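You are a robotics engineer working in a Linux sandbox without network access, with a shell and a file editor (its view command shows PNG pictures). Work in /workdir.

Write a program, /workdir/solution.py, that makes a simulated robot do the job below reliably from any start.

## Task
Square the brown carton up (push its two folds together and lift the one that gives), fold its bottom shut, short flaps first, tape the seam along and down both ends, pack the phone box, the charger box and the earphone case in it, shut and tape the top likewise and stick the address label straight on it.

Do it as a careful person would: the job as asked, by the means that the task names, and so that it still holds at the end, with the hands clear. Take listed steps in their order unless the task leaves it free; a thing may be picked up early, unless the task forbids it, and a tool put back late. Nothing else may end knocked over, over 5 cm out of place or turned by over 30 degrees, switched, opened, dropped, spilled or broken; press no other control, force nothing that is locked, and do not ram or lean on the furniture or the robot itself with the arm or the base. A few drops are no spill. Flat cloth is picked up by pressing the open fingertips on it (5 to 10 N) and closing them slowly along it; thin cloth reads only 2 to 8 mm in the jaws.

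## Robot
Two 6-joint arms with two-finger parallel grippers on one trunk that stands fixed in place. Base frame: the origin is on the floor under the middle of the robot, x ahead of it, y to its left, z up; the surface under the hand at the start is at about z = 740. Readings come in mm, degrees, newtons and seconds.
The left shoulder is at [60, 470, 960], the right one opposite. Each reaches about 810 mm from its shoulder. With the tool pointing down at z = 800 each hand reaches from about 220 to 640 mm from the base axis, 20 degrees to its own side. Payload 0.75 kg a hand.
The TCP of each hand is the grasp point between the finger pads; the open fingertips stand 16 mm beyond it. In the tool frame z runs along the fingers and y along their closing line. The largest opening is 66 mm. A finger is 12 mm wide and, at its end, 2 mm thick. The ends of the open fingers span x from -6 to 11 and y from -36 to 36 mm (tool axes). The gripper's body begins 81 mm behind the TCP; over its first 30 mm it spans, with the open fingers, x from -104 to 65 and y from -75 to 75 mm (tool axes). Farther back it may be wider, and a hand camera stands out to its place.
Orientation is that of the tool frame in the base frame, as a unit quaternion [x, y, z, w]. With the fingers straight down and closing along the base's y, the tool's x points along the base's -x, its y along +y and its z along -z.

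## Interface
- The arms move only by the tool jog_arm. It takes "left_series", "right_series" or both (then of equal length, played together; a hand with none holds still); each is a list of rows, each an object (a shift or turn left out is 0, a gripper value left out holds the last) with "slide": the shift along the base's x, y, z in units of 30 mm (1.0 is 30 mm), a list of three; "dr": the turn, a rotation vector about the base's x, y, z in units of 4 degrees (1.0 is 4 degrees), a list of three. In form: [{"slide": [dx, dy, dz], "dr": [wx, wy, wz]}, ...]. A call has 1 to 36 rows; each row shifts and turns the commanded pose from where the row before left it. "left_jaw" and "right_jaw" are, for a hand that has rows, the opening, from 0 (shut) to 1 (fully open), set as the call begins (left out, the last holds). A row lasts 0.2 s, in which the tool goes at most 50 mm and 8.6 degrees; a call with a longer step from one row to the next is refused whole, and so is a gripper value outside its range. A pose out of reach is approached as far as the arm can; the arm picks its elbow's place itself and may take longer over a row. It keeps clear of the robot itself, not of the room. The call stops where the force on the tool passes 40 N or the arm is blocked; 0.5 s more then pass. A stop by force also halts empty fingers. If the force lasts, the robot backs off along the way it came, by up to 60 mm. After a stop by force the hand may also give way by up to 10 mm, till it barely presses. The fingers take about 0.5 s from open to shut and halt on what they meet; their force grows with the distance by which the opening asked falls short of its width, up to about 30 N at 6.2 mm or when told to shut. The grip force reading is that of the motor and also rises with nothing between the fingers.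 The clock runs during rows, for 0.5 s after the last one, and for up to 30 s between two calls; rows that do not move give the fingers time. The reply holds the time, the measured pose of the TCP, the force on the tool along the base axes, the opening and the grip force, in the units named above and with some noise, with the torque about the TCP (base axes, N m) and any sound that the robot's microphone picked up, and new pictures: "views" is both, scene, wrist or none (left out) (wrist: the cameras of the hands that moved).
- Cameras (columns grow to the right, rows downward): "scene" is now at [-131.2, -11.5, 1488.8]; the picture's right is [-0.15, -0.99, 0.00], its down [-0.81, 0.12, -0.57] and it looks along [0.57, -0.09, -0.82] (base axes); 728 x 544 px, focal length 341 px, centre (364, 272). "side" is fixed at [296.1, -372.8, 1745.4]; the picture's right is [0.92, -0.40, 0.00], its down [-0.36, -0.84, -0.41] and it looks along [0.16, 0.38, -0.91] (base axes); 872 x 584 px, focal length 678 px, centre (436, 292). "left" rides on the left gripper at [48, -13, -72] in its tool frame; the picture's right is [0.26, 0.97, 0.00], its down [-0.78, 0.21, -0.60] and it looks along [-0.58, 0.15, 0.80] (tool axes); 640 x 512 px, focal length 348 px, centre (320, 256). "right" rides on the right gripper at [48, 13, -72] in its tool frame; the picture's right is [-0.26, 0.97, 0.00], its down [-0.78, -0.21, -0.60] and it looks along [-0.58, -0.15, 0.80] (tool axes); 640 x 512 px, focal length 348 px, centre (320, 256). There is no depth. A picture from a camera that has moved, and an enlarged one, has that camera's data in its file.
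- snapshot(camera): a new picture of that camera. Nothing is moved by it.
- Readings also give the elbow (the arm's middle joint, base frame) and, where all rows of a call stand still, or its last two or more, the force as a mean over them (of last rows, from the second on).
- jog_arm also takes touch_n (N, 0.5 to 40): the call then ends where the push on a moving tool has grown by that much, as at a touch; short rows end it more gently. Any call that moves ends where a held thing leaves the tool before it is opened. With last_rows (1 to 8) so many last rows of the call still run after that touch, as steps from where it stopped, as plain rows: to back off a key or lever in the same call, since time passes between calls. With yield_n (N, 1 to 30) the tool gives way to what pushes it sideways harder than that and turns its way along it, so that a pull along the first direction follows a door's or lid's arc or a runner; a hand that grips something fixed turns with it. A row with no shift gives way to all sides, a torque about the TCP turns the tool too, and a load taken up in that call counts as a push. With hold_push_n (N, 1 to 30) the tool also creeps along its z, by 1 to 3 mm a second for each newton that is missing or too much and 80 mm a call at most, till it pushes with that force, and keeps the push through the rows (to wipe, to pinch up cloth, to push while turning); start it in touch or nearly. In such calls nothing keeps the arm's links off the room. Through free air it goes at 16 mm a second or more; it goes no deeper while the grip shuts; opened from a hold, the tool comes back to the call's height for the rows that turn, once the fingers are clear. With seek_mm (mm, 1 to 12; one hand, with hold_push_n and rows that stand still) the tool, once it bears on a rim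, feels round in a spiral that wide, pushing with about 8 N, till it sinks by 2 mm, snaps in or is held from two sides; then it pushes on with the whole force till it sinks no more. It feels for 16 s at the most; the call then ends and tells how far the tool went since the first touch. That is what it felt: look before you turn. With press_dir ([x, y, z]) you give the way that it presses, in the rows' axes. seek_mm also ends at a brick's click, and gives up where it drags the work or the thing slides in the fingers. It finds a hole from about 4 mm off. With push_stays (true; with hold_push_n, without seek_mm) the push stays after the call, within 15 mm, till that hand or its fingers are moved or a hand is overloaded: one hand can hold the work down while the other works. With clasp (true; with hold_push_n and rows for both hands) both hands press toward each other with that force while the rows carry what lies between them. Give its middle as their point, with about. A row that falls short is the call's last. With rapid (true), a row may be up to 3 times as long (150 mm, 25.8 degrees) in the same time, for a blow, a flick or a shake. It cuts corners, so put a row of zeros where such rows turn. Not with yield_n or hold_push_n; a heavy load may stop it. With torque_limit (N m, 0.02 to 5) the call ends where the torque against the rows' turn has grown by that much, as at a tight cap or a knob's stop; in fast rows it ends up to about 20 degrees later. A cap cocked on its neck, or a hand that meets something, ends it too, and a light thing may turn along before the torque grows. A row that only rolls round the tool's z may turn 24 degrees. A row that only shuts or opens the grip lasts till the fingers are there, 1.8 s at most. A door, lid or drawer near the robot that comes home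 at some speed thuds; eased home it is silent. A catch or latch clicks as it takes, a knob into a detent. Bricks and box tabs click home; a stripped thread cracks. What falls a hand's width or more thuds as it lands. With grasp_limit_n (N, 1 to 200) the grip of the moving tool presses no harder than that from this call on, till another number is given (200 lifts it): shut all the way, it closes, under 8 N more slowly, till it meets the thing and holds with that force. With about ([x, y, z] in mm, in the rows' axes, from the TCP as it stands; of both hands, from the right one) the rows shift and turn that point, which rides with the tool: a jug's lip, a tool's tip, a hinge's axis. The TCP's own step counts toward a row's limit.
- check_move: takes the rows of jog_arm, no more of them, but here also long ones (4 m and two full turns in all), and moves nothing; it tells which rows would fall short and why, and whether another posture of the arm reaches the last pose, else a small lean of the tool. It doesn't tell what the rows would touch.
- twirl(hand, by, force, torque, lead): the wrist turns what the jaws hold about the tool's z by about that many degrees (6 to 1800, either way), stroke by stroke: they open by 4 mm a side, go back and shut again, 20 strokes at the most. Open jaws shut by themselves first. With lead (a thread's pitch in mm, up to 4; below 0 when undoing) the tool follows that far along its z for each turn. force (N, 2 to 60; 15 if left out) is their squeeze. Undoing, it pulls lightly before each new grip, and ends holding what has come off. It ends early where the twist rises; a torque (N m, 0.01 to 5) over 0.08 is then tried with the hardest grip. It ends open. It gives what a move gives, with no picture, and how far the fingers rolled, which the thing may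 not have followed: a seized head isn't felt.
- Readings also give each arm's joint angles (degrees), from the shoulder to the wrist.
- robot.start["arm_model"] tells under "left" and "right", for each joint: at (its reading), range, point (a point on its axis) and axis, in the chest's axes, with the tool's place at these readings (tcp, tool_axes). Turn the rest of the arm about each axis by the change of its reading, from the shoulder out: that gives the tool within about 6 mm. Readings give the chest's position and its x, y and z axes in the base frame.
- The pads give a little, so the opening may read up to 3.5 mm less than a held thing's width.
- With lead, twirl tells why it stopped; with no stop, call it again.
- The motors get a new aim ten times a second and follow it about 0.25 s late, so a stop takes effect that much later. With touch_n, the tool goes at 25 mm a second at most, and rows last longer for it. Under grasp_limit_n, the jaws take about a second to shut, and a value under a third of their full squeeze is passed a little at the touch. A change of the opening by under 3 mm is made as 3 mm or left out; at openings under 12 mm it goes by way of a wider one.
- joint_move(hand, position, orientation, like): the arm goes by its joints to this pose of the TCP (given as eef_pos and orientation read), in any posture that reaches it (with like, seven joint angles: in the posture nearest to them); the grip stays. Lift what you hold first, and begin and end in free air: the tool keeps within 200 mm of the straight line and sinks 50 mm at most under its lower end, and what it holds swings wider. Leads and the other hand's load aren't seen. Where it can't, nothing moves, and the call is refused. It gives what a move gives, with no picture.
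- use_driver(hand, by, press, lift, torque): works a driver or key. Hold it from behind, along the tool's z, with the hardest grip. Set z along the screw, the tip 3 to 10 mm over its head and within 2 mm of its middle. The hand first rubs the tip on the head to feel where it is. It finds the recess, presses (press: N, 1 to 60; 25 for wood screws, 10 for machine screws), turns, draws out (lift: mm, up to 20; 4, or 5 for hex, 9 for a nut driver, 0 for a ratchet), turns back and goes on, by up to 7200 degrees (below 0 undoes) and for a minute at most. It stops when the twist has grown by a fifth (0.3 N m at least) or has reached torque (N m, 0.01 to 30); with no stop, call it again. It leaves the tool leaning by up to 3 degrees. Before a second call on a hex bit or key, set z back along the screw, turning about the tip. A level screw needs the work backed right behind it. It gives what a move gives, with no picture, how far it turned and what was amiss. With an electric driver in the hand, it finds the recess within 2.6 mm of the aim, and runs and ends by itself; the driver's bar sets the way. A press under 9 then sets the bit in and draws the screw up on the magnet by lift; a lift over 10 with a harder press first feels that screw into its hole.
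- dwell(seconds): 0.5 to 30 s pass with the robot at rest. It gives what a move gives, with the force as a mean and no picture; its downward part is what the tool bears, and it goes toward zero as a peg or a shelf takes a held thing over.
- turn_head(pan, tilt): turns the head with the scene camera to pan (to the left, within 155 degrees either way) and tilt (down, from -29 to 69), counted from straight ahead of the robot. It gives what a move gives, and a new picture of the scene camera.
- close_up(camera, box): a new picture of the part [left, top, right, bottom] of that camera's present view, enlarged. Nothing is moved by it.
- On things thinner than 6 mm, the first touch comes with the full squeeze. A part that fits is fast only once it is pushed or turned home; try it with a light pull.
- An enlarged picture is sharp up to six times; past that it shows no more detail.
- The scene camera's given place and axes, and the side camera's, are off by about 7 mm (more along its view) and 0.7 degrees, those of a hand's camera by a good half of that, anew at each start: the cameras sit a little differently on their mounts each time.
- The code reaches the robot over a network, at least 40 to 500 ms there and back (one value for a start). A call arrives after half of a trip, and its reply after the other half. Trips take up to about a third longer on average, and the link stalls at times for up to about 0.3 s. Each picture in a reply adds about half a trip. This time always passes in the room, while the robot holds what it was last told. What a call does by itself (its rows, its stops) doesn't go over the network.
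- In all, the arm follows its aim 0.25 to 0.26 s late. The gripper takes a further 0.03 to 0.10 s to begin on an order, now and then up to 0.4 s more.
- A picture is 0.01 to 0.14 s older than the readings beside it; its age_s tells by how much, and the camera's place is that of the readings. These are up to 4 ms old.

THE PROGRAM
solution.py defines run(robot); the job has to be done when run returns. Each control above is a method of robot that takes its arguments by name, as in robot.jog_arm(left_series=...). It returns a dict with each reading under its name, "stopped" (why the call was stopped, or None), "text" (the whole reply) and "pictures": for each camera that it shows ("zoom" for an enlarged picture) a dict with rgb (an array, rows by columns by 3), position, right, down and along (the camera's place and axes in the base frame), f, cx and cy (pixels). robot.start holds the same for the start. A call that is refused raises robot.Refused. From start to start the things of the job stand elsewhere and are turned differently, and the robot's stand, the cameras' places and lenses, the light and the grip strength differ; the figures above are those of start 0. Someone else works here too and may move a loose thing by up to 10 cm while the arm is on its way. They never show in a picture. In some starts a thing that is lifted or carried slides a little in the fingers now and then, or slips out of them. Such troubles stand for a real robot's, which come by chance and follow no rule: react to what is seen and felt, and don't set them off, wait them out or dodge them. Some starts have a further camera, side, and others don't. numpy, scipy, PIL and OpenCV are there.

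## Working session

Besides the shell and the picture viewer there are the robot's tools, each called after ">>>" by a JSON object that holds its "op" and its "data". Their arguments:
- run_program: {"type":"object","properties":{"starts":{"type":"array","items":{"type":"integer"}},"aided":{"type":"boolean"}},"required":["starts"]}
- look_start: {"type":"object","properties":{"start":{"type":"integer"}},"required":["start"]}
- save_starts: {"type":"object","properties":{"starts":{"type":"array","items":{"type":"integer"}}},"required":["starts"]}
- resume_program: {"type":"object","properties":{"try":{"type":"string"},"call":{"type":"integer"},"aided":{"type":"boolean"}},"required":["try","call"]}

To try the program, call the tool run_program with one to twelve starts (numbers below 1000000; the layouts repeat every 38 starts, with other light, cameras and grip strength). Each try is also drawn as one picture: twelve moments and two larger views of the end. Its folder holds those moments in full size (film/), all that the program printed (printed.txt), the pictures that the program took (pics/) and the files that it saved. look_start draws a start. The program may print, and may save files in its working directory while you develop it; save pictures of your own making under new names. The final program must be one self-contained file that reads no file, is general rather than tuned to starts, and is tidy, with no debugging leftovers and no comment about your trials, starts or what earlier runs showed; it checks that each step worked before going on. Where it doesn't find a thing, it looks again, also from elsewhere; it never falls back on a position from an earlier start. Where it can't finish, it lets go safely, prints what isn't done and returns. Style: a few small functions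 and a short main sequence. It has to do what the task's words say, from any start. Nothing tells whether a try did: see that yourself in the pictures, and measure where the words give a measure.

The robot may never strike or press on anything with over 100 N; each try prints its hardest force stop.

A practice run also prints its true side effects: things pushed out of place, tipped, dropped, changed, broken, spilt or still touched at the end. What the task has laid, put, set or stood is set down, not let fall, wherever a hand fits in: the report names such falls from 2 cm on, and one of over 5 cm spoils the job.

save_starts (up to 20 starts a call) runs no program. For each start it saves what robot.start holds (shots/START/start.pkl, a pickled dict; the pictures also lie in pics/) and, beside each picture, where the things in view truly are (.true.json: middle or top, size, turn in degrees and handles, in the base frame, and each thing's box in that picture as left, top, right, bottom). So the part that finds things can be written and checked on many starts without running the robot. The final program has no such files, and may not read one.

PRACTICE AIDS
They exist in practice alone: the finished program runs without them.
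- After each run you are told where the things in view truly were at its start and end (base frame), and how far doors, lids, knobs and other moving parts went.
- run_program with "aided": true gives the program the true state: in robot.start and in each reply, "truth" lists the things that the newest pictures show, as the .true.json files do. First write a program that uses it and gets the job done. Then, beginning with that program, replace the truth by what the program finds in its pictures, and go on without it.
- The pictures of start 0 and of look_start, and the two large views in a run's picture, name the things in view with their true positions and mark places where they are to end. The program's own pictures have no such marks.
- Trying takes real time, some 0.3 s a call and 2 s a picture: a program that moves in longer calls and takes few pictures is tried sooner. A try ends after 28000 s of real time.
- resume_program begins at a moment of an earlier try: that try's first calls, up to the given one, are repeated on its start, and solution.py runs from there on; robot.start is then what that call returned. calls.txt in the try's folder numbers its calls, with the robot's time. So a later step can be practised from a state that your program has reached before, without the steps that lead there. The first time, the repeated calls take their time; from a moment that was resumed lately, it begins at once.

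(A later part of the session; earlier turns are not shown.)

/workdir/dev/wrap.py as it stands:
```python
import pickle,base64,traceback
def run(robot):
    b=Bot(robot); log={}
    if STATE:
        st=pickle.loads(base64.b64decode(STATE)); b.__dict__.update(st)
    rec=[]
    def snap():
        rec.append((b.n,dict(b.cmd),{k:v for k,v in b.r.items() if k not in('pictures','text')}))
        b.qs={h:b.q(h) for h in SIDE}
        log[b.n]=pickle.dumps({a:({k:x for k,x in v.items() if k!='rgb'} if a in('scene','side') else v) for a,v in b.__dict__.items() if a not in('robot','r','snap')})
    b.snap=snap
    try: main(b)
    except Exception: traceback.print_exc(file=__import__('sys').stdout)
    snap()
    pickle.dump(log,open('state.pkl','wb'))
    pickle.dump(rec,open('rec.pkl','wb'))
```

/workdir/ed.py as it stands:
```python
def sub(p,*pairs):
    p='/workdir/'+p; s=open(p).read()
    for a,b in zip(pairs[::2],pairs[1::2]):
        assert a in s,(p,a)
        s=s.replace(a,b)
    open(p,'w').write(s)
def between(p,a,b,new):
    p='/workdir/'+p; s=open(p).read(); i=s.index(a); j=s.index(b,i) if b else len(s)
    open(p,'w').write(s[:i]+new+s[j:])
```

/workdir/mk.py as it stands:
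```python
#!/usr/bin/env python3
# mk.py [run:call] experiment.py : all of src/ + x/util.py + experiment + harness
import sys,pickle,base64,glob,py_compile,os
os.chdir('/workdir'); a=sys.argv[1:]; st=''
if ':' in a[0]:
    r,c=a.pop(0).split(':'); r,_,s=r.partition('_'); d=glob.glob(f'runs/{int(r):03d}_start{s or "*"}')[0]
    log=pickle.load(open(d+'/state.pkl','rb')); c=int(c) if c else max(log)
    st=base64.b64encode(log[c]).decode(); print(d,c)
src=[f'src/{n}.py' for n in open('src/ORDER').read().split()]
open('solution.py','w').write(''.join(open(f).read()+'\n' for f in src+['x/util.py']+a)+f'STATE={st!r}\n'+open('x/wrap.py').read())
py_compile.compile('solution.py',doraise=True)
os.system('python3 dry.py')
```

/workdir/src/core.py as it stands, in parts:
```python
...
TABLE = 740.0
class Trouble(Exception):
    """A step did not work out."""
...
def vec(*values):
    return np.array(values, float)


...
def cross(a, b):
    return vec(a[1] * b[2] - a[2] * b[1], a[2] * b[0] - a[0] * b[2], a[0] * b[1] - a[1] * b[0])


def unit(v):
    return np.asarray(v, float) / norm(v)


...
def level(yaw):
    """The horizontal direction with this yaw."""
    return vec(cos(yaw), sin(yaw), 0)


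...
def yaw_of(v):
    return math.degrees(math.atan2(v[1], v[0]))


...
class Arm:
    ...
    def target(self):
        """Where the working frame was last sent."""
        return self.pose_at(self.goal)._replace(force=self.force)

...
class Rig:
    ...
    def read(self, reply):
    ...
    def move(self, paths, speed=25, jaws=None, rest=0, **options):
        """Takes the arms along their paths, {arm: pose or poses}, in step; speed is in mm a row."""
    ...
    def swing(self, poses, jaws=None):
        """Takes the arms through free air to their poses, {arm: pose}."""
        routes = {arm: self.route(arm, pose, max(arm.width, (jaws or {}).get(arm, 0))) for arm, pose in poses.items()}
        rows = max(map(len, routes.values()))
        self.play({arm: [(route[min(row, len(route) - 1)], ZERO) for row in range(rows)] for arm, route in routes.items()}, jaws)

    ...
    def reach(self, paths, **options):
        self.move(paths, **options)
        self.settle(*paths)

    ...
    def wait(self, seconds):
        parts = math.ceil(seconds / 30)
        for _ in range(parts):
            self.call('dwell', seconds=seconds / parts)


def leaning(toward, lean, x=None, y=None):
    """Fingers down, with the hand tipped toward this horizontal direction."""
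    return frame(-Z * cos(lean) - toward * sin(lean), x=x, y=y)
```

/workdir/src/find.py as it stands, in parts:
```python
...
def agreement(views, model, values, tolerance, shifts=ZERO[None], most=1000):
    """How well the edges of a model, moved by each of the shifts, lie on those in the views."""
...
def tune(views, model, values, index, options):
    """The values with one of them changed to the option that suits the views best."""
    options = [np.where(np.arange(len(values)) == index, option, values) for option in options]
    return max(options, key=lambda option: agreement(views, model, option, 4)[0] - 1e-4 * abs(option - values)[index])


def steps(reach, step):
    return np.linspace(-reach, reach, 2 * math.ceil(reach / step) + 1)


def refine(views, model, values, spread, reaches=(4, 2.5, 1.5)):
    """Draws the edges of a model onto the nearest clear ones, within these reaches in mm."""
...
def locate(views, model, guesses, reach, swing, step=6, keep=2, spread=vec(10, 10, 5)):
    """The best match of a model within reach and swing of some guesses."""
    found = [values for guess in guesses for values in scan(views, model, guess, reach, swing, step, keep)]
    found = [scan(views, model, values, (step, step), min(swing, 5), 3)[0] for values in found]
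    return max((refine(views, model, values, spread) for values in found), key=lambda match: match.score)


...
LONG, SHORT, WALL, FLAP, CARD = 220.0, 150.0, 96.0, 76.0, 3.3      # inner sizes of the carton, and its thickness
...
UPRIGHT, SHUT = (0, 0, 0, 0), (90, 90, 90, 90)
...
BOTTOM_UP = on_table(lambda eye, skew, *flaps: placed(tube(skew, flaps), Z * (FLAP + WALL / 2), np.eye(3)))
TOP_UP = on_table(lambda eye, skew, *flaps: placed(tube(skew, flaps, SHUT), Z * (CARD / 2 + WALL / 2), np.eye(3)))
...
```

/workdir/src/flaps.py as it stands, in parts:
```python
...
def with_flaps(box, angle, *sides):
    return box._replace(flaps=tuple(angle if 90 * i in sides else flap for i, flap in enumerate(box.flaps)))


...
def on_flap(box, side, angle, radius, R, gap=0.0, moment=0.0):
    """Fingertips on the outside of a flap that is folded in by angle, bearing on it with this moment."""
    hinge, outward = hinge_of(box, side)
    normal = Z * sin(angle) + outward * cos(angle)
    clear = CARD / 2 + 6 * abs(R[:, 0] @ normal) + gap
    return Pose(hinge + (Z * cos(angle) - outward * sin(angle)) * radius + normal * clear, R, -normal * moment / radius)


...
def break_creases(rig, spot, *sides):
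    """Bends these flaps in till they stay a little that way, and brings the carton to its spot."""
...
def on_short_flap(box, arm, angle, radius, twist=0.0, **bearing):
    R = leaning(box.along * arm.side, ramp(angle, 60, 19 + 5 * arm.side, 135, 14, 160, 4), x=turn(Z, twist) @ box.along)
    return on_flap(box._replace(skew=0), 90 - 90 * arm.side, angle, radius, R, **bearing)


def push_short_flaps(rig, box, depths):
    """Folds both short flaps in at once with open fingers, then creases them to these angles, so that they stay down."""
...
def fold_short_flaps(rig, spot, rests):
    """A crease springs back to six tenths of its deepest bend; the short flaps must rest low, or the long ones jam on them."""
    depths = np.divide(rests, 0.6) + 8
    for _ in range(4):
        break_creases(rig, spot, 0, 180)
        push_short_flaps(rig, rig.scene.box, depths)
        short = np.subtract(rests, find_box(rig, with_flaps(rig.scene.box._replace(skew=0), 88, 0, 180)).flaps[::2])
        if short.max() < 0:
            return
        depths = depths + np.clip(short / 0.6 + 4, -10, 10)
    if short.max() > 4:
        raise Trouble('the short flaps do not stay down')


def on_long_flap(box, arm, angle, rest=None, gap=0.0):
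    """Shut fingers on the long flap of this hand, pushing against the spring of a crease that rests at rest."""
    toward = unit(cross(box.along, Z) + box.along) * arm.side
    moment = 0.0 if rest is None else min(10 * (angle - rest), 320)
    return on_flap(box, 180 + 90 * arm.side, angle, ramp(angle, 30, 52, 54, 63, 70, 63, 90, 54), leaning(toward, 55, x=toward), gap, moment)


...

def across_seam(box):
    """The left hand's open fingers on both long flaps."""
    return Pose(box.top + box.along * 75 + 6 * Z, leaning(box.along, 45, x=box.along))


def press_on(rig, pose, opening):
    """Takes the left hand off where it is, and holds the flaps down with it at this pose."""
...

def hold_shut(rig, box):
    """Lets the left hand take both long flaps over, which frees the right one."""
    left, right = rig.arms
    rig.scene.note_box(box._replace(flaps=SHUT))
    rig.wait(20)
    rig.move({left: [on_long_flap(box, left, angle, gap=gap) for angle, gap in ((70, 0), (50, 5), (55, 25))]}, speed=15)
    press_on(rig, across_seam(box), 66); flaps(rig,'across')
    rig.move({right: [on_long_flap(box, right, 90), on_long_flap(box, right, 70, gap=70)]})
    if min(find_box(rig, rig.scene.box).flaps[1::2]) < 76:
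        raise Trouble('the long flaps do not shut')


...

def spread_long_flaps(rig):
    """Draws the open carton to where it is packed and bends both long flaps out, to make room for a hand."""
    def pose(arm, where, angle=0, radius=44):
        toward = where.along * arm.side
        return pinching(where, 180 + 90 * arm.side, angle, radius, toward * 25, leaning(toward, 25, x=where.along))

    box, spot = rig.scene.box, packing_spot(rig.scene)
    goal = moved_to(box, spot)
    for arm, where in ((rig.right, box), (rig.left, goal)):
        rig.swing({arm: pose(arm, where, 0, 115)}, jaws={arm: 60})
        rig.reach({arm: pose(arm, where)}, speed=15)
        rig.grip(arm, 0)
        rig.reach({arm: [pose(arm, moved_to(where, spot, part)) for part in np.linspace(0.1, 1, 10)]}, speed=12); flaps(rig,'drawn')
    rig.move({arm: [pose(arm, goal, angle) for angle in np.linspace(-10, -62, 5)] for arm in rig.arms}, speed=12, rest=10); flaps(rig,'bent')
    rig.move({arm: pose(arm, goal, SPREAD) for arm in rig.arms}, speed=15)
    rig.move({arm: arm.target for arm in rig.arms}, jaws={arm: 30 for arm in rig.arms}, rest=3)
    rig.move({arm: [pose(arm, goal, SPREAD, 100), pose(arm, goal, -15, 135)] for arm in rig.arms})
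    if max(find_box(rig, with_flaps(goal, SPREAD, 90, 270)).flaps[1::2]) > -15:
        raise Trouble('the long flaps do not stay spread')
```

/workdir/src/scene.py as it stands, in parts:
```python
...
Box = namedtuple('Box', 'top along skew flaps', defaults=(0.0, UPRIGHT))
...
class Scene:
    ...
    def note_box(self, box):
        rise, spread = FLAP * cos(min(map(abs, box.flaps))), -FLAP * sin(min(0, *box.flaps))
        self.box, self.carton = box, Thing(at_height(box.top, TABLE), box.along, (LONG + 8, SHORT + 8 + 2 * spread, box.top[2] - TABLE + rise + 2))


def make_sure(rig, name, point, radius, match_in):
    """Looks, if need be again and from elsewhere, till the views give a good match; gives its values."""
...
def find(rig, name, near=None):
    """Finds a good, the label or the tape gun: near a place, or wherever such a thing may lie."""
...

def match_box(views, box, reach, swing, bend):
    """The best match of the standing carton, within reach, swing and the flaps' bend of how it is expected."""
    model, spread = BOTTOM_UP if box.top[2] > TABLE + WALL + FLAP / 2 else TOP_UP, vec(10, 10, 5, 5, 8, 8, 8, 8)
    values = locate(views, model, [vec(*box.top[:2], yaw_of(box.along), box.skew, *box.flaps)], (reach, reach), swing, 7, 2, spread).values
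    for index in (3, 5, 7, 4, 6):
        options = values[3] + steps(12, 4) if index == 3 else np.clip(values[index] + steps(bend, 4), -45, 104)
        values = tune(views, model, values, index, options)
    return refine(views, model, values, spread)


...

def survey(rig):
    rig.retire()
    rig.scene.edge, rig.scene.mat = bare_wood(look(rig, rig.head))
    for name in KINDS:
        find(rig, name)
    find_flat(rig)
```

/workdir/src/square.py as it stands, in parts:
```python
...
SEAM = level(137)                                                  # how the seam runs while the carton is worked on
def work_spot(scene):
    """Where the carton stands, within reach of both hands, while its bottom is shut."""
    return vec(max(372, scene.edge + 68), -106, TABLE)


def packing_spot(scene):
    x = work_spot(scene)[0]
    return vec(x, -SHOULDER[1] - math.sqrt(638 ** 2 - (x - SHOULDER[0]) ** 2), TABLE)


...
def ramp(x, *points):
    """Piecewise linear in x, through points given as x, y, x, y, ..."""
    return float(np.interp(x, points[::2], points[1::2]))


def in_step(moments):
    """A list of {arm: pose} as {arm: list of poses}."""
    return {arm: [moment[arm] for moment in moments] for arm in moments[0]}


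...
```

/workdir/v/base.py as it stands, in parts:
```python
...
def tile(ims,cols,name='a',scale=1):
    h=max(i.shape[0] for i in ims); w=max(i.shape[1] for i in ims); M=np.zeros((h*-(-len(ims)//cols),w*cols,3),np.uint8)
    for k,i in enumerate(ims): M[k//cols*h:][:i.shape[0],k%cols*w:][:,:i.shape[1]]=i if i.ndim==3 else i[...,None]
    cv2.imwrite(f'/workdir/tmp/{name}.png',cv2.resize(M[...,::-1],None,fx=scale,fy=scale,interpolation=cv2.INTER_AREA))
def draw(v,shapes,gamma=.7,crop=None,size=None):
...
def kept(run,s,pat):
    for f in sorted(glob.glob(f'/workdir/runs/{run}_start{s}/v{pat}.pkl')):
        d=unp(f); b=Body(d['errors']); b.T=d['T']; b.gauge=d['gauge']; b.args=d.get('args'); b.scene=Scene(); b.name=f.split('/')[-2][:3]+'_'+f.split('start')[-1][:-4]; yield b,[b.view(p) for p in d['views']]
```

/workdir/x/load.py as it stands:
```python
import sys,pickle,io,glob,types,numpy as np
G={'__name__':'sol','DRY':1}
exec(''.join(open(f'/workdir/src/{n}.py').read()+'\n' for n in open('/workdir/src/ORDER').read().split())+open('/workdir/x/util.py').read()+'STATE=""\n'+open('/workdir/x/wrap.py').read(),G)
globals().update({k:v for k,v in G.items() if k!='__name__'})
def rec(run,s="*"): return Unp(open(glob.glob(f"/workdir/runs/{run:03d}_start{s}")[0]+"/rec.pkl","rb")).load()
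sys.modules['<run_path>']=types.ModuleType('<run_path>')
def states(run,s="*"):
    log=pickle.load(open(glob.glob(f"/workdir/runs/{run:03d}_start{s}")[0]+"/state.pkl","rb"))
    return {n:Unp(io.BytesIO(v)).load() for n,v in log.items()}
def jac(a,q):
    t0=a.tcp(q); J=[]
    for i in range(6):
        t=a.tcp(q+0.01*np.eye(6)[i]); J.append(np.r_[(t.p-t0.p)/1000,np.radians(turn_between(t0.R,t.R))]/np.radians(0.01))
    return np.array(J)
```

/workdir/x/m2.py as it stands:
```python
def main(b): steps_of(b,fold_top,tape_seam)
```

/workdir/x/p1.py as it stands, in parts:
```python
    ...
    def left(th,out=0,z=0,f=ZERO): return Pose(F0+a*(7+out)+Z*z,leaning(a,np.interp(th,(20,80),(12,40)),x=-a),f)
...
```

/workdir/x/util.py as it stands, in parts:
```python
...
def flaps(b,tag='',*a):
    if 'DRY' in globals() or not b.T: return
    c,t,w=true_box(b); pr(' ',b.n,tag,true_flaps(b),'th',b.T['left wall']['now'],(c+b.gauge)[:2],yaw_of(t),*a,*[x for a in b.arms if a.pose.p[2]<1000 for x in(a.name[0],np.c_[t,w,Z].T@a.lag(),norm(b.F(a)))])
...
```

View /workdir/tmp/a.png

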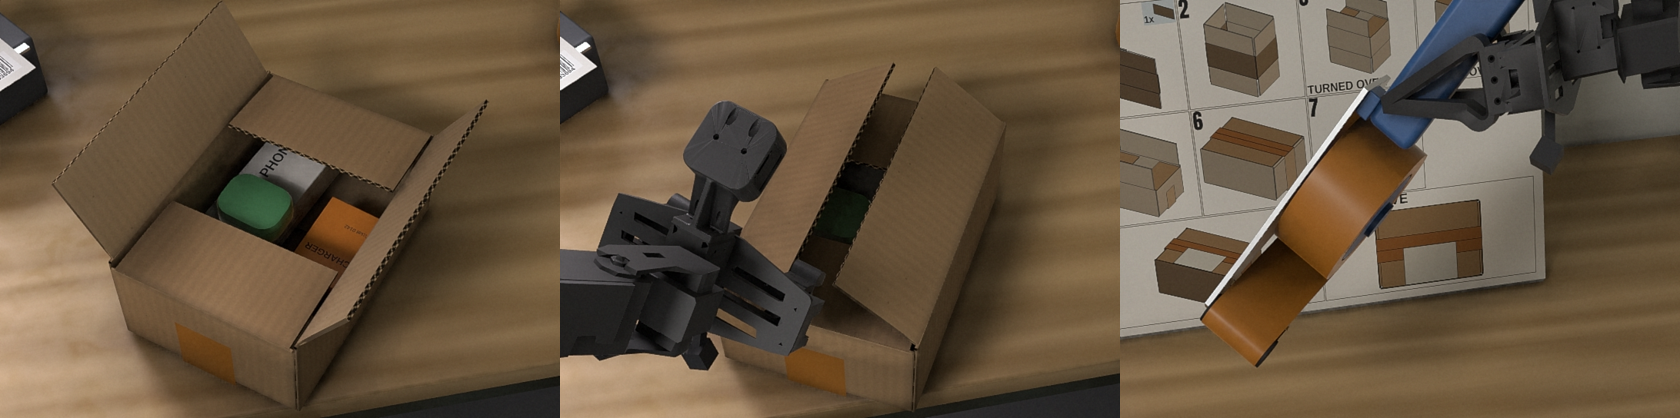

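```bash
cd /workdir && cat ed.py && cat v/bx.py && cat v/base.py | head -40
```

```text
def sub(p,*pairs):
    p='/workdir/'+p; s=open(p).read()
    for a,b in zip(pairs[::2],pairs[1::2]):
        assert a in s,(p,a)
        s=s.replace(a,b)
    open(p,'w').write(s)
def between(p,a,b,new):
    p='/workdir/'+p; s=open(p).read(); i=s.index(a); j=s.index(b,i) if b else len(s)
    open(p,'w').write(s[:i]+new+s[j:])
exec(open('/workdir/v/base.py').read())
run,s,pat=sys.argv[1:4]; ims=[]
for b,vs in kept(run,s,pat):
    box=b.args[0]; b.scene.box=box; t=time.time(); m=match_box(vs,box,*eval(sys.argv[4] if len(sys.argv)>4 else '28,12,32')); v=m.values; c,tt,w=true_box(b)
    pr(b.name,v[:2],v[2],v[3],v[4:],m.score*100,'e',(v[:2]-(c+b.gauge)[:2]),wrap(v[2]-yaw_of(tt)),'th',b.T['left wall']['now'],v[4:]-true_flaps(b),time.time()-t)
    ims.append(draw(vs[0],[(BOTTOM_UP if box.top[2]>880 else TOP_UP,v)],crop=(box.top-20*Z,200),size=450))
tile(ims[-6:],3)
exec(open('/workdir/x/load.py').read())
import json,time
np.set_printoptions(precision=2)
class Body:
    def __init__(s,errors=None):
        s.left,s.right=s.arms=Arm('left'),Arm('right'); s.head=Camera('scene'); s.cams={c.name:c for c in(s.head,s.left.camera,s.right.camera)}
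        for a in s.arms: a.joints=a.goal=np.zeros(6); a.width=66
        for k,e in (errors or {}).items():
            s.cams[k].errors=e
            if s.cams[k].arm: s.cams[k].arm.offsets=e[6:]
    def view(s,p): return View(Shot(s.cams[p['cam']],dict(p,rgb=cv2.imdecode(p['rgb'],1) if p['rgb'].ndim<3 else p['rgb']),p['joints'],p['width'],p.get('limbs',[])))
def unp(f): return Unp(open(f,'rb')).load()
def tile(ims,cols,name='a',scale=1):
    h=max(i.shape[0] for i in ims); w=max(i.shape[1] for i in ims); M=np.zeros((h*-(-len(ims)//cols),w*cols,3),np.uint8)
    for k,i in enumerate(ims): M[k//cols*h:][:i.shape[0],k%cols*w:][:,:i.shape[1]]=i if i.ndim==3 else i[...,None]
    cv2.imwrite(f'/workdir/tmp/{name}.png',cv2.resize(M[...,::-1],None,fx=scale,fy=scale,interpolation=cv2.INTER_AREA))
def draw(v,shapes,gamma=.7,crop=None,size=None):
    im=(255*(v.rgb/255.)**gamma).astype(np.uint8); k=1; o=np.zeros(2)
    if crop is not None:
        c=v.pixels(crop[0]); h=crop[1]*v.f/norm(crop[0]-v.p); k=size/2/h; o=size/2-k*c
        im=cv2.warpAffine(im,np.c_[np.eye(2)*k,o],(size,size),flags=cv2.INTER_CUBIC)
    for sh,col in zip(shapes,[(255,0,0),(0,255,255),(255,0,255),(0,255,0),(255,255,0),(0,0,255)]*3):
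        if not isinstance(sh,Shape): sh=sh[0](sh[1],v.p)
        for u in v.pixels(sh.points[in_sight(v,sh)])*k+o:
            if abs(u).max()<3000: cv2.circle(im,tuple((u*16).round().astype(int)),16,col,-1,cv2.LINE_AA,4)
    return im
def survey_of(run,s):
    d=unp(f'/workdir/runs/{run}_start{s}/cal.pkl'); b=Body(d['errors']); return b,[b.view(p) for p in d['survey']],d['T']

def kept(run,s,pat):
    for f in sorted(glob.glob(f'/workdir/runs/{run}_start{s}/v{pat}.pkl')):
        d=unp(f); b=Body(d['errors']); b.T=d['T']; b.gauge=d['gauge']; b.args=d.get('args'); b.scene=Scene(); b.name=f.split('/')[-2][:3]+'_'+f.split('start')[-1][:-4]; yield b,[b.view(p) for p in d['views']]
```

```bash
cd /workdir && python3 - <<'EOF'
from ed import *
between('src/scene.py','def match_box(','def survey(','''def match_box(views, box, reach, swing):
    """The best match of the standing carton, within reach and swing of where it is expected."""
    model, spread = BOTTOM_UP if box.top[2] > TABLE + WALL + FLAP / 2 else TOP_UP, vec(10, 10, 5, 5, 8, 8, 8, 8)
    values = locate(views, model, [vec(*box.top[:2], yaw_of(box.along), box.skew, *box.flaps)], (reach, reach), swing, 7, 2, spread).values
    long, short = np.arange(-42, 91, 4), np.arange(-10, 103, 4)
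    for index, options in ((3, values[3] + steps(12, 4)), (5, long), (7, long), (4, short), (6, short)):
        values = tune(views, model, values, index, options)
    return refine(views, model, values, spread)


def find_box(rig, box, reach=28, swing=12):
    """Finds the standing carton, which is expected as given."""
    def match_in(views):
        match = match_box(views, box, reach, swing)
        return match if match.score > 0.3 else max(match, match_box(views, box, 120, 35), key=lambda match: match.score)

    x, y, yaw, skew, *flaps = make_sure(rig, 'carton', box.top - 20 * Z, 190 + reach, match_in)
    rig.scene.note_box(Box(vec(x, y, box.top[2]), level(yaw), skew, tuple(flaps)))
    return rig.scene.box


''')
sub('src/find.py','''    options = [np.where(np.arange(len(values)) == index, option, values) for option in options]
    return max(options, key=lambda option: agreement(views, model, option, 4)[0] - 1e-4 * abs(option - values)[index])''',
'''    options = [values] + [np.where(np.arange(len(values)) == index, option, values) for option in options]
    return max(options, key=lambda option: agreement(views, model, option, 4)[0] - 2e-4 * abs(option - values)[index])''')
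sub('v/bx.py',"'28,12,32'","'28,12'")
EOF
python3 v/bx.py '1[01][0-9]' 0 '*box' 2>&1 | tail -40
```

```text
107_0/v128_box [369 -105] 136 -1 [-1 -3 90 2] 19 e [-17 11] -2 th 76 [-1 2 89 2] 2
108_0/v140_box [366 -110] 135 -10 [25 -6 1 1] 41 e [-6 -2] -1 th 80 [0 2 1 1] 1
108_0/v150_box [376 -102] 134 -6 [25 -8 25 -2] 40 e [-5 -2] -1 th 84 [-1 -1 1 0] 1
108_0/v165_box [381 -97] 137 -2 [100 -8 73 -3] 35 e [-5 -2] -2 th 87 [1 -1 1 -1] 1
108_0/v177_box [370 -116] 141 0 [96 -8 72 6] 38 e [-8 -1] -2 th 90 [0 -1 1 1] 1
108_0/v187_box [371 -113] 144 0 [97 -8 74 5] 35 e [-7 -1] -2 th 89 [1 -1 1 -1] 1
108_0/v196_box [370 -113] 143 0 [97 -8 73 6] 35 e [-6 -1] -2 th 90 [1 -1 1 -1] 1
109_0/v165_box [377 -98] 136 -2 [90 -8 86 -3] 38 e [-7 -1] -2 th 88 [1 -1 1 -1] 1
109_0/v176_box [377 -103] 138 -1 [90 -8 86 18] 41 e [-6 -1] -1 th 89 [1 -1 1 -2] 1
109_0/v187_box [367 -114] 135 -1 [90 21 86 18] 43 e [-6 -1] -2 th 89 [1 -1 1 -1] 1
109_0/v203_box [354 -92] 149 -2 [86 87 86 81] 16 e [30 58] -1 th 88 [-40 33 0 61] 2
109_0/v204_box [355 -92] 148 -1 [84 88 87 82] 15 e [30 59] -2 th 88 [-42 35 1 62] 1
109_0/v207_box [355 -92] 149 -2 [87 87 88 82] 10 e [30 58] -1 th 88 [-39 34 2 62] 3
110_0/v166_box [378 -97] 137 -1 [97 -8 93 -1] 39 e [-5 -2] -1 th 89 [1 -1 1 1] 1
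110_0/v178_box [375 -103] 138 -3 [96 -8 92 21] 42 e [-6 -1] -1 th 87 [1 -1 1 1] 1
110_0/v188_box [368 -106] 137 -3 [96 21 92 21] 42 e [-5 -1] -1 th 87 [1 -1 1 1] 1
110_0/v210_box [365 -108] 136 -2 [89 93 92 91] 41 e [-7 -1] -2 th 87 [-6 2 0 1] 2
115_0/v279_box [369 -108] 136 -3 [92 87 111 92] 32 e [-6 -1] -2 th 87 [-3 -3 19 2] 1
116_0/v292_box [370 -111] 67 2 [0 -1 2 3] 38 e [-6 -2] -2 th 87 [0 -1 2 2] 1
116_0/v315_box [366 -85] 138 2 [0 -30 1 -32] 50 e [-6 -1] -1 th 87 [0 0 1 -1] 1
116_0/v341_box [366 -85] 137 2 [0 -30 1 -32] 47 e [-6 0] -2 th 87 [0 0 1 -1] 1
116_0/v364_box [365 -88] 138 2 [0 -30 1 -32] 47 e [-6 -1] -2 th 87 [0 0 1 -1] 1
116_0/v390_box [365 -88] 138 3 [0 -30 1 -32] 46 e [-6 -1] -2 th 87 [0 0 1 -1] 1
117_0/v402_box [366 -85] 136 2 [27 -30 1 -32] 47 e [-6 -1] -2 th 87 [0 0 1 -1] 1
117_0/v412_box [373 -86] 138 2 [27 -30 27 -31] 45 e [-7 0] -1 th 87 [0 0 0 0] 1
117_0/v428_box [373 -85] 138 2 [95 -30 79 -31] 48 e [-6 -1] -2 th 87 [0 0 -1 0] 1
117_0/v472_box [362 -103] 147 3 [96 52 101 104] 43 e [-7 0] -2 th 87 [1 -1 12 50] 2
```

```bash
cd /workdir && cat > tmp/t1.py <<'EOF'
exec(open('/workdir/v/base.py').read())
for b,vs in kept('117','0','472_box'):
    box=b.args[0]; b.scene.box=box; m=match_box(vs,box,28,12); v=m.values.copy(); ims=[draw(vs[0],[(TOP_UP,v)],crop=(box.top-20*Z,170),size=600)]
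    for a in range(30,106,4):
        v[7]=a; print(a,agreement(vs,TOP_UP,v,4).round(3),end='; ')
    v[7]=54; ims.append(draw(vs[0],[(TOP_UP,v)],crop=(box.top-20*Z,170),size=600))
    ims[1]=ims[1]
    f=vs[0].free; ims.append(cv2.resize((vs[0].rgb*(0.5+0.5*f[...,None])).astype(np.uint8),None,fx=.8,fy=.8))
tile(ims,3)
EOF
python3 tmp/t1.py
```

```text
30 [0.36]; 34 [0.36]; 38 [0.36]; 42 [0.36]; 46 [0.36]; 50 [0.41]; 54 [0.46]; 58 [0.4]; 62 [0.37]; 66 [0.39]; 70 [0.39]; 74 [0.39]; 78 [0.38]; 82 [0.39]; 86 [0.38]; 90 [0.39]; 94 [0.42]; 98 [0.46]; 102 [0.47]; 
```

View /workdir/tmp/a.png

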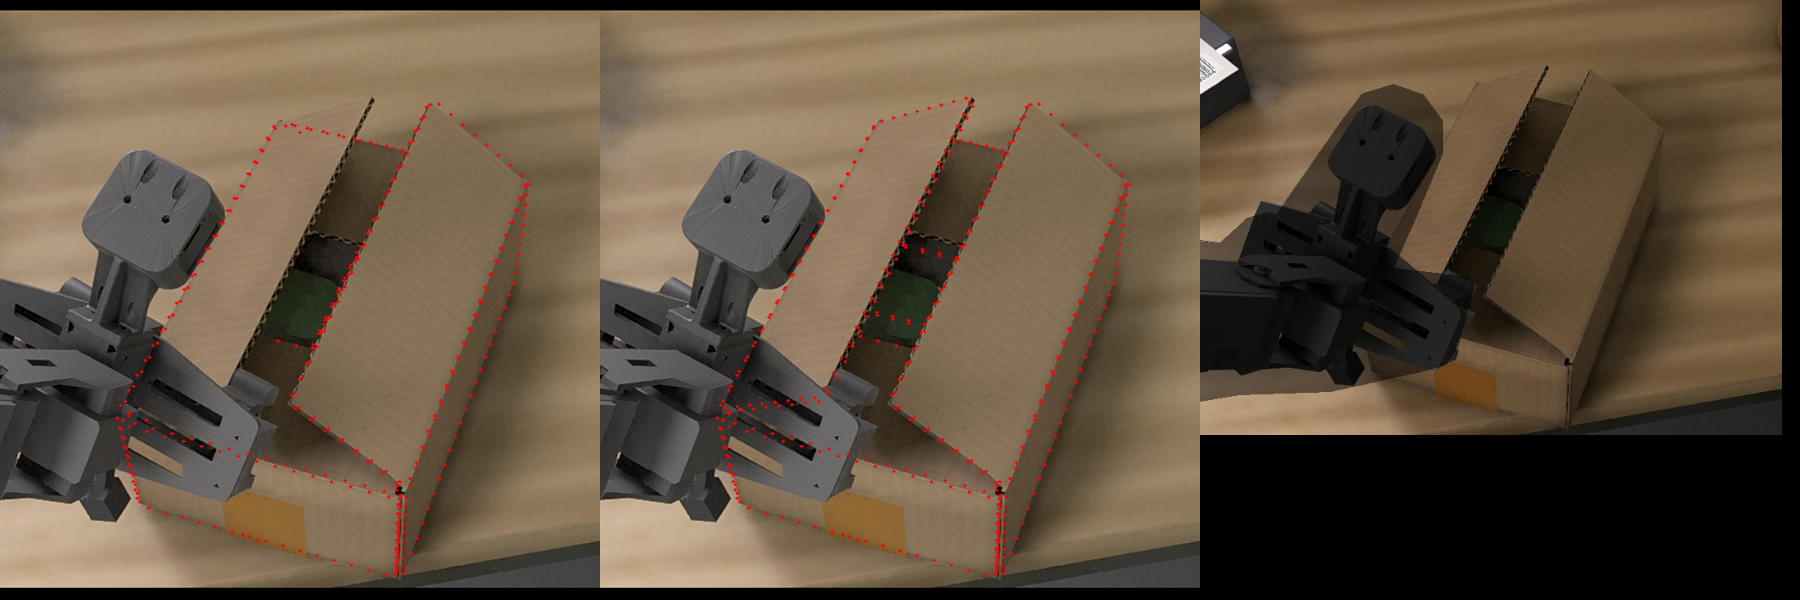

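```bash
cd /workdir && python3 - <<'EOF'
from ed import *
sub('src/find.py','options = [values] + [np.where','options = [np.where')
between('src/flaps.py','def on_long_flap(','def across_seam(','''def on_long_flap(box, arm, angle, gap=0.0, moment=0.0):
    """Shut fingers on the long flap of this hand."""
    toward = unit(cross(box.along, Z) + box.along) * arm.side
    radius = ramp(angle, 30, 52, 54, 63, 70, 63, 90, 54)
    return on_flap(box, 180 + 90 * arm.side, angle, radius, leaning(toward, 55, x=toward), gap, moment)


def push_long_flaps(rig, *arms):
    """Folds in the long flaps of these hands against the spring of their creases, and leaves the hands pressing on them."""
    box = rig.scene.box
    rests = {arm: box.flaps[2 + arm.side] for arm in arms}

    def hands(angle, gap=0.0):
        return {arm: on_long_flap(box, arm, angle, gap, np.clip(10 * (angle - rest), 0, 320)) for arm, rest in rests.items()}

    start = min(rests.values())
    rig.swing(hands(start - 25, 35), jaws={arm: 0 for arm in arms})
    rig.reach(hands(start - 15, 10)); flaps(rig,'before')
    for angles in np.array_split(np.arange(90, start, -12)[::-1], 3): rig.move(in_step([hands(angle) for angle in angles]), speed=12); flaps(rig,angles[-1])
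    rig.wait(10)


''')
between('src/flaps.py','def hold_shut(','def spread_long_flaps(','''def hold_shut(rig):
    """Lets the left hand take both long flaps over, which frees the right one."""
    (left, right), box = rig.arms, find_box(rig, rig.scene.box._replace(flaps=SHUT))
    rig.move({left: [on_long_flap(box, left, angle, gap) for angle, gap in ((70, 0), (50, 5), (55, 25))]}, speed=15)
    press_on(rig, across_seam(box), 66); flaps(rig,'across')
    rig.move({right: [on_long_flap(box, right, 90), on_long_flap(box, right, 70, 70)]})
    if min(find_box(rig, box._replace(flaps=SHUT)).flaps[1::2]) < 76:
        raise Trouble('the long flaps do not shut')


def fold_bottom(rig):
    spot = work_spot(rig.scene)
    fold_short_flaps(rig, spot, (91, 91))
    break_creases(rig, spot, 270, 90)
    push_long_flaps(rig, *rig.arms)
    hold_shut(rig)


def fold_top(rig):
    """The long flaps go in one by one: the goods leave the right short flap too high for them unless it is held down."""
    (left, right), spot = rig.arms, packing_spot(rig.scene)

    def holding(angle, **bearing):
        return {right: on_short_flap(rig.scene.box._replace(top=rig.scene.box.top + cross(Z, SEAM) * 30), right, angle, 45, **bearing)}

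    fold_short_flaps(rig, spot, (91, 73))
    rig.swing(holding(70, gap=60))
    rig.reach(holding(70, gap=15))
    rig.move(holding(97, moment=40), speed=10); flaps(rig,'held')
    break_creases(rig, rig.scene.box.top, 270)
    push_long_flaps(rig, left)
    rig.move({left: left.target._replace(force=-11 * Z)})
    rig.move(holding(70, gap=90))
    find_box(rig, with_flaps(rig.scene.box, 90, 270))
    push_long_flaps(rig, right)
    hold_shut(rig)


''')
EOF
python3 v/bx.py '117' 0 '472*box' 2>&1 | tail -40; grep -n "" runs/117_start0/calls.txt | sed -n '425,445p' | cut -c1-150
```

```text
117_0/v472_box [362 -103] 147 3 [95 52 89 54] 43 e [-7 0] -2 th 87 [0 -1 0 0] 1
425:425 934.7 s dwell
426:426 937.3 s jog_arm
427:427 942.2 s jog_arm
428:428 942.4 s close_up
429:429 946.9 s jog_arm
430:430 947.9 s jog_arm
431:431 948.8 s jog_arm
432:432 949.6 s jog_arm
433:433 950.5 s jog_arm
434:434 951.9 s jog_arm
435:435 955.1 s jog_arm
436:436 956.8 s jog_arm
437:437 957.8 s jog_arm
438:438 958.7 s jog_arm
439:439 959.5 s jog_arm
440:440 961.4 s jog_arm
441:441 966.8 s jog_arm
442:442 968.7 s jog_arm
443:443 970.3 s jog_arm
444:444 972.2 s jog_arm
445:445 976.8 s jog_arm
```

```bash
cd /workdir && python3 - <<'EOF'
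from ed import *
between('src/flaps.py','    depths = np.divide(rests, 0.6) + 8','def on_long_flap(','''    def lacking():
        return np.subtract(rests, rig.scene.box.flaps[::2])

    depths = np.divide(rests, 0.6) + 8
    for _ in range(4):
        if lacking().max() < 0:
            break
        break_creases(rig, spot, 0, 180)
        push_short_flaps(rig, rig.scene.box, depths)
        find_box(rig, with_flaps(rig.scene.box._replace(skew=0), 92, 0, 180))
        depths = depths + np.clip(lacking() / 0.6 + 4, -10, 10)
    if lacking().max() > 4:
        raise Trouble('the short flaps do not stay down')


''')
EOF
DROOP=27 ./mk.py 117:429 x/m2.py || DROOP=27 ./mk.py 117:428 x/m2.py
```

```text
dry 25 ok 507
runs/117_start0 429
```

```bash
cd /workdir && DROOP=27 ./mk.py 117:428 x/m2.py
```

```text
dry 25 ok 506
runs/117_start0 428
```

>>> {"op": "resume_program", "data": {"try": "117_start0", "call": 428, "aided": true}}

```text
start 0: the program ran to its end; ended at 1254 s after 170 calls; force stops 0; side effects: none; picture: runs/118_start0/film.png
truly, at the start (base frame, mm): phone box middle [328.0, 123.0, 757.0], turned -90.0 degrees; brown carton inside top [450.0, -99.0, 818.0], turned -128.0 degrees; charger box middle [413.0, 190.0, 757.0], turned -1.0 degrees; earphone case middle [442.0, 81.0, 752.0], turned -47.0 degrees; address label middle [587.0, 176.0, 815.0], turned -54.0 degrees; brown carton back bottom flap middle [323.0, -190.0, 751.0], turned to 0.0 degrees (shut 90.0, open 0.0); brown carton back wall middle [391.0, -243.0, 751.0], turned to 178.0 degrees (shut 90.0, open 0.0); brown carton front bottom flap middle [415.0, -72.0, 742.0], turned to 0.0 degrees (shut 90.0, open 0.0); brown carton left bottom flap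 middle [440.0, -47.0, 748.0], turned to 0.0 degrees (shut 90.0, open 0.0); brown carton left wall middle [505.0, -98.0, 748.0], turned to 2.0 degrees (shut 90.0, open 0.0); brown carton back top flap middle [459.0, -296.0, 751.0], turned to 0.0 degrees (shut 90.0, open 0.0); brown carton front top flap middle [551.0, -178.0, 742.0], turned to 0.0 degrees (shut 90.0, open 0.0); brown carton left top flap middle [570.0, -148.0, 748.0], turned to 0.0 degrees (shut 90.0, open 0.0); yellow test lead middle [325.0, 386.0, 743.0]; label feeder middle [608.0, 192.0, 777.0], turned -54.0 degrees; white test lead middle [430.0, 389.0, 742.0]
truly, at the end (base frame, mm): brown carton middle [370.0, -196.0, 790.0], turned 150.0 degrees; phone box middle [455.0, -112.0, 764.0], turned -34.0 degrees; brown carton inside top [409.0, -130.0, 748.0], turned 150.0 degrees; charger box middle [403.0, -172.0, 763.0], turned 59.0 degrees; earphone case middle [428.0, -105.0, 792.0], turned -31.0 degrees; address label middle [587.0, 176.0, 815.0], turned -54.0 degrees; yellow banana plug middle [303.0, 533.0, 746.0], turned 0.0 degrees; yellow banana plug middle [347.0, 533.0, 746.0], turned 0.0 degrees; white usb plug middle [408.0, 531.0, 744.0], turned 0.0 degrees; yellow test lead middle [325.0, 386.0, 743.0]; white usb plug middle [452.0, 531.0, 744.0], turned 0.0 degrees; white test lead middle [430.0, 389.0, 742.0]; blue tape gun middle [539.0, -452.0, 769.0], turned 15.0 degrees; brown carton front top flap middle [389.0, -163.0, 838.0], turned to 90.3 degrees (shut 90.0, open 0.0)
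truly, parts that move: brown carton back bottom flap turns from 90 (shut) to 0 (open) degrees: 0 at the start, 0 to 90.3 on the way, 90 at the end; brown carton back wall turns from 90 (shut) to 0 (open) degrees: 178 at the start, 92.5 to 178 on the way, 92.5 at the end; brown carton front bottom flap turns from 90 (shut) to 0 (open) degrees: 0 at the start, 0 to 90.2 on the way, 90 at the end; brown carton left bottom flap turns from 90 (shut) to 0 (open) degrees: 0 at the start, 0 to 89.9 on the way, 89.7 at the end; brown carton left wall turns from 90 (shut) to 0 (open) degrees: 2 at the start, 2 to 87.5 on the way, 87.5 at the end; brown carton back top flap turns from 90 (shut) to 0 (open) degrees: 0 at the start, -31.5 to 90.5 on the way, 90.3 at the end; brown carton front top flap turns from 90 (shut) to 0 (open) degrees: 0 at the start, -29.7 to 90.4 on the way, 90.3 at the end; brown carton left top flap turns from 90 (shut) to 0 (open) degrees: 0 at the start, 0 to 132.4 on the way, 90 at the end
2 [119 -52 48 -8] r [121 0 4] al 57 lag [-6 18 -49] box [0 0] 
  533 [119 -52 44 -8] r [125 0 -50] al 41 lag [10 9 -13] box [0 0] rip, snap
  534 [131 35 28] r [144 -3 43] al 24 lag [1 7 -13] box [0 0] 
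543 gun [-1 -11 -1 0 1 0] 27 e [1 3 1]
546 gun [0 0 0 1 0 0] 29 e [0 2 4]
  551 [-125 -52 -46 9] r [-127 -2 -58] al -42 lag [-6 0 -5] box [-2 1] rip
  552 [-125 -8 -35 9] r [-126 4 -22] al -28 lag [-14 1 -7] box [-2 1] snap, rip
  553 [-125 -2 -35 9] r [-125 3 -14] al -27 lag [-14 1 -7] box [-2 1] rip
  554 [-125 1 -35 7] r [-125 3 -11] al -27 lag [-15 2 -8] box [-2 1] 
  555 [-125 4 -35 5] r [-126 2 -7] al -27 lag [-15 3 -10] box [-2 1] 
  556 [-125 7 -35 5] r [-126 2 -4] al -27 lag [-14 3 -10] box [-2 1] 
  557 [-125 10 -35 5] r [-121 1 5] al -29 lag [-16 4 -12] box [-2 1] 
  558 [-125 13 -35 5] r [-105 -6 19] al -35 lag [-18 3 -12] box [-2 1] 
  559 [-125 16 -35 5] r [-93 -9 24] al -36 lag [-27 5 -13] box [-2 1] 
  560 [-95 12 -25 1 11] r [-91 6 11] al -22 lag [2 -9 11] box [-2 1] rip
  561 [-70 12 -11 1 11] r [-63 -4 12] al -10 lag [0 -7 4] box [-2 1] rip
  562 [-45 12 1 1 11] r [-33 -4 12] al 1 lag [-4 -7 1] box [-2 1] rip
  563 [-20 12 6 1 11] r [-11 -4 12] al 7 lag [-3 -6 1] box [-2 1] rip
  564 [5 12 12 1 11] r [9 -2 12] al 13 lag [-1 -3 0] box [-2 1] rip
  570 [30 12 18 1 11] r [23 0 11] al 23 lag [3 -2 2] box [-2 1] rip
  571 [55 12 27 1 11] r [44 1 12] al 33 lag [5 -4 4] box [-2 1] rip
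  572 [80 12 35 1 11] r [71 0 11] al 42 lag [0 -3 5] box [-2 1] rip
  573 [95 12 40 1 11] r [82 2 13] al 49 lag [-1 -4 5] box [-2 1] 
  574 [101 12 42 1 11] r [88 2 12] al 50 lag [0 -4 6] box [-2 1] rip
  575 [107 12 42 1 11] r [93 1 13] al 51 lag [1 -3 7] box [-2 1] 
  576 [113 12 42 1 11] r [101 3 12] al 50 lag [0 -4 7] box [-2 1] 
  577 [119 12 42 1 11] r [107 1 12] al 50 lag [0 -4 7] box [-2 1] 
  578 [125 12 42 1 11] r [145 4 -13] al 39 lag [-11 -8 14] box [-2 1] 
  579 [140 -12 58] r [146 -4 -14] al 59 lag [0 1 -8] box [-2 1] 
  580 [138 -12 58 -9] r [125 -3 -10] al 60 lag [22 -1 -16] box [-2 1] rip
  581 [116 -52 58 -9] r [125 1 -61] al 57 lag [9 -3 -12] box [-2 1] rip, snap, rip
  582 [116 -52 48 -9] r [125 3 -61] al 45 lag [17 -1 -15] box [-2 1] 
TEXT 583 heard: snap
  583 [116 -52 44 -9] r [127 3 -61] al 41 lag [16 -2 -15] box [-2 1] snap
  584 [128 35 28] r [133 -11 31] al 27 lag [6 2 -9] box [-2 1] 
598 box [365 -113] 148 -4 [94 29 104 59] 18 e [-51 25] -2 th 88 [-1 -61 14 -31]
598 box [410 -141] 148 3 [84 86 103 90] 34 e [-7 -3] -2 th 88 [-11 -4 13 0]
```

```bash
cd /workdir && head -58 runs/118_start0/printed.txt | cut -c1-140; sed -n '584,598p' runs/118_start0/calls.txt
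```

```text
== 428 fold_top 942s
  434 held [95 -30 93 -31] th 87 [379 -84] 140 r [4 -1 0] 4
  440 bent [95 -30 95 47] th 87 [381 -86] 139 3 l [-1 2 0] 8 r [2 -2 2] 3
445 box [374 -86] 137 2 [95 -30 95 14] 43 e [-6 -1] -2 th 87 [0 0 -1 0]
  450 before [95 -30 97 14] th 87 [380 -85] 139 l [0 2 2] 11 r [0 -2 4] 2
  451 42 [95 -30 96 34] th 87 [372 -99] 146 l [-5 0 7] 11 r [0 -3 4] 2
  452 66 [95 -30 96 56] th 87 [370 -102] 148 l [-1 7 3] 13 r [0 -3 4] 2
  453 90 [95 -30 96 90] th 87 [370 -102] 148 l [0 1 -4] 17 r [0 -3 4] 2
458 box [363 -102] 146 3 [95 -30 90 89] 46 e [-7 -1] -2 th 87 [0 0 -1 -1]
  463 before [95 -30 91 90] th 87 [370 -102] 148 l [1 2 -3] 22 r [-1 -1 0] 8
  464 18 [95 18 91 90] th 87 [370 -102] 148 l [1 2 -3] 23 r [2 4 -1] 9
  465 54 [95 55 91 90] th 87 [370 -102] 148 l [1 2 -3] 22 r [2 -1 3] 13
  466 90 [95 90 91 90] th 87 [370 -102] 148 l [1 2 -4] 22 r [2 1 0] 12
468 box [364 -102] 146 3 [88 92 99 90] 44 e [-6 -1] -2 th 87 [-7 1 8 0]
  476 across [95 90 90 90] th 87 [370 -102] 148 l [3 4 -2] 27 r [3 1 0] 12
479 box [363 -102] 146 3 [88 92 99 91] 40 e [-7 0] -2 th 87 [-7 2 9 1]
== 479 tape_seam 1058s
481 confirm tape r True [-19 -4 -2] 42
  491 gripped r [496 -495 753] lag [-2 1 -2] [3 0 -1] 22
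496 gun [0 30 -1 5 -1 1] 34 e [1 1 3]
499 gun [0 0 1 1 0 1] 29 e [0 0 1]
  504 [-125 -52 -46 8] r [-127 1 -53] al -44 lag [-2 -3 -5] box [0 0] rip, snap, rip
  505 [-125 -8 -35 8] r [-127 -4 -11] al -31 lag [-10 2 -11] box [0 0] snap, rip
  506 [-125 -2 -35 8] r [-126 -5 -6] al -30 lag [-10 5 -10] box [0 0] 
  507 [-125 1 -35 6] r [-124 -9 1] al -30 lag [-13 7 -15] box [0 0] 
  508 [-125 4 -35 5] r [-122 -9 4] al -31 lag [-13 8 -13] box [0 0] 
  509 [-125 7 -35 5] r [-107 -10 14] al -35 lag [-19 9 -12] box [0 0] 
  510 [-95 12 -25 1 9] r [-93 7 10] al -23 lag [0 -2 4] box [0 0] rip
  511 [-70 12 -11 1 9] r [-65 3 11] al -11 lag [-3 -4 3] box [0 0] rip
  512 [-45 12 1 1 9] r [-40 -4 11] al 1 lag [-4 -3 1] box [0 0] rip
  513 [-20 12 6 1 9] r [-12 -3 12] al 6 lag [-6 -3 0] box [0 0] rip
  514 [5 12 12 1 9] r [13 -4 12] al 11 lag [-6 0 0] box [0 0] rip
  522 [30 12 18 1 9] r [38 -4 12] al 18 lag [-6 3 1] box [0 0] rip
  523 [55 12 27 1 9] r [61 -2 12] al 27 lag [-7 4 0] box [0 0] rip
  524 [80 12 35 1 9] r [86 2 12] al 36 lag [-9 4 2] box [0 0] rip
  525 [95 12 40 1 9] r [97 3 12] al 42 lag [-7 3 2] box [0 0] rip
  526 [101 12 42 1 9] r [100 2 12] al 44 lag [-4 4 2] box [0 0] 
  527 [107 12 42 1 9] r [107 3 12] al 43 lag [-6 5 3] box [0 0] 
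  528 [113 12 42 1 9] r [132 7 -2] al 39 lag [-19 1 13] box [0 0] 
  529 [136 -12 58] r [139 -3 -8] al 58 lag [-3 5 -4] box [0 0] 
  530 [134 -12 58 -8] r [120 0 5] al 61 lag [15 1 -18] box [0 0] rip
  531 [119 -52 58 -8] r [121 0 3] al 69 lag [-9 11 -43] box [0 0] 
  532 [119 -52 48 -8] r [121 0 4] al 57 lag [-6 18 -49] box [0 0] 
  533 [119 -52 44 -8] r [125 0 -50] al 41 lag [10 9 -13] box [0 0] rip, snap
  534 [131 35 28] r [144 -3 43] al 24 lag [1 7 -13] box [0 0] 
543 gun [-1 -11 -1 0 1 0] 27 e [1 3 1]
546 gun [0 0 0 1 0 0] 29 e [0 2 4]
  551 [-125 -52 -46 9] r [-127 -2 -58] al -42 lag [-6 0 -5] box [-2 1] rip
  552 [-125 -8 -35 9] r [-126 4 -22] al -28 lag [-14 1 -7] box [-2 1] snap, rip
  553 [-125 -2 -35 9] r [-125 3 -14] al -27 lag [-14 1 -7] box [-2 1] rip
  554 [-125 1 -35 7] r [-125 3 -11] al -27 lag [-15 2 -8] box [-2 1] 
  555 [-125 4 -35 5] r [-126 2 -7] al -27 lag [-15 3 -10] box [-2 1] 
  556 [-125 7 -35 5] r [-126 2 -4] al -27 lag [-14 3 -10] box [-2 1] 
  557 [-125 10 -35 5] r [-121 1 5] al -29 lag [-16 4 -12] box [-2 1] 
  558 [-125 13 -35 5] r [-105 -6 19] al -35 lag [-18 3 -12] box [-2 1] 
  559 [-125 16 -35 5] r [-93 -9 24] al -36 lag [-27 5 -13] box [-2 1] 
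  560 [-95 12 -25 1 11] r [-91 6 11] al -22 lag [2 -9 11] box [-2 1] rip
  561 [-70 12 -11 1 11] r [-63 -4 12] al -10 lag [0 -7 4] box [-2 1] rip
584 1219.2 s jog_arm
585 1221.1 s jog_arm
586 1224.9 s jog_arm
587 1232.8 s jog_arm
588 1236.7 s jog_arm
589 1238.9 s jog_arm
590 1239.8 s jog_arm
591 1240.6 s jog_arm
592 1241.7 s jog_arm
593 1243.5 s jog_arm
594 1244.8 s jog_arm
595 1246.4 s jog_arm
596 1248.6 s jog_arm
597 1253.5 s jog_arm
598 1253.7 s close_up
```

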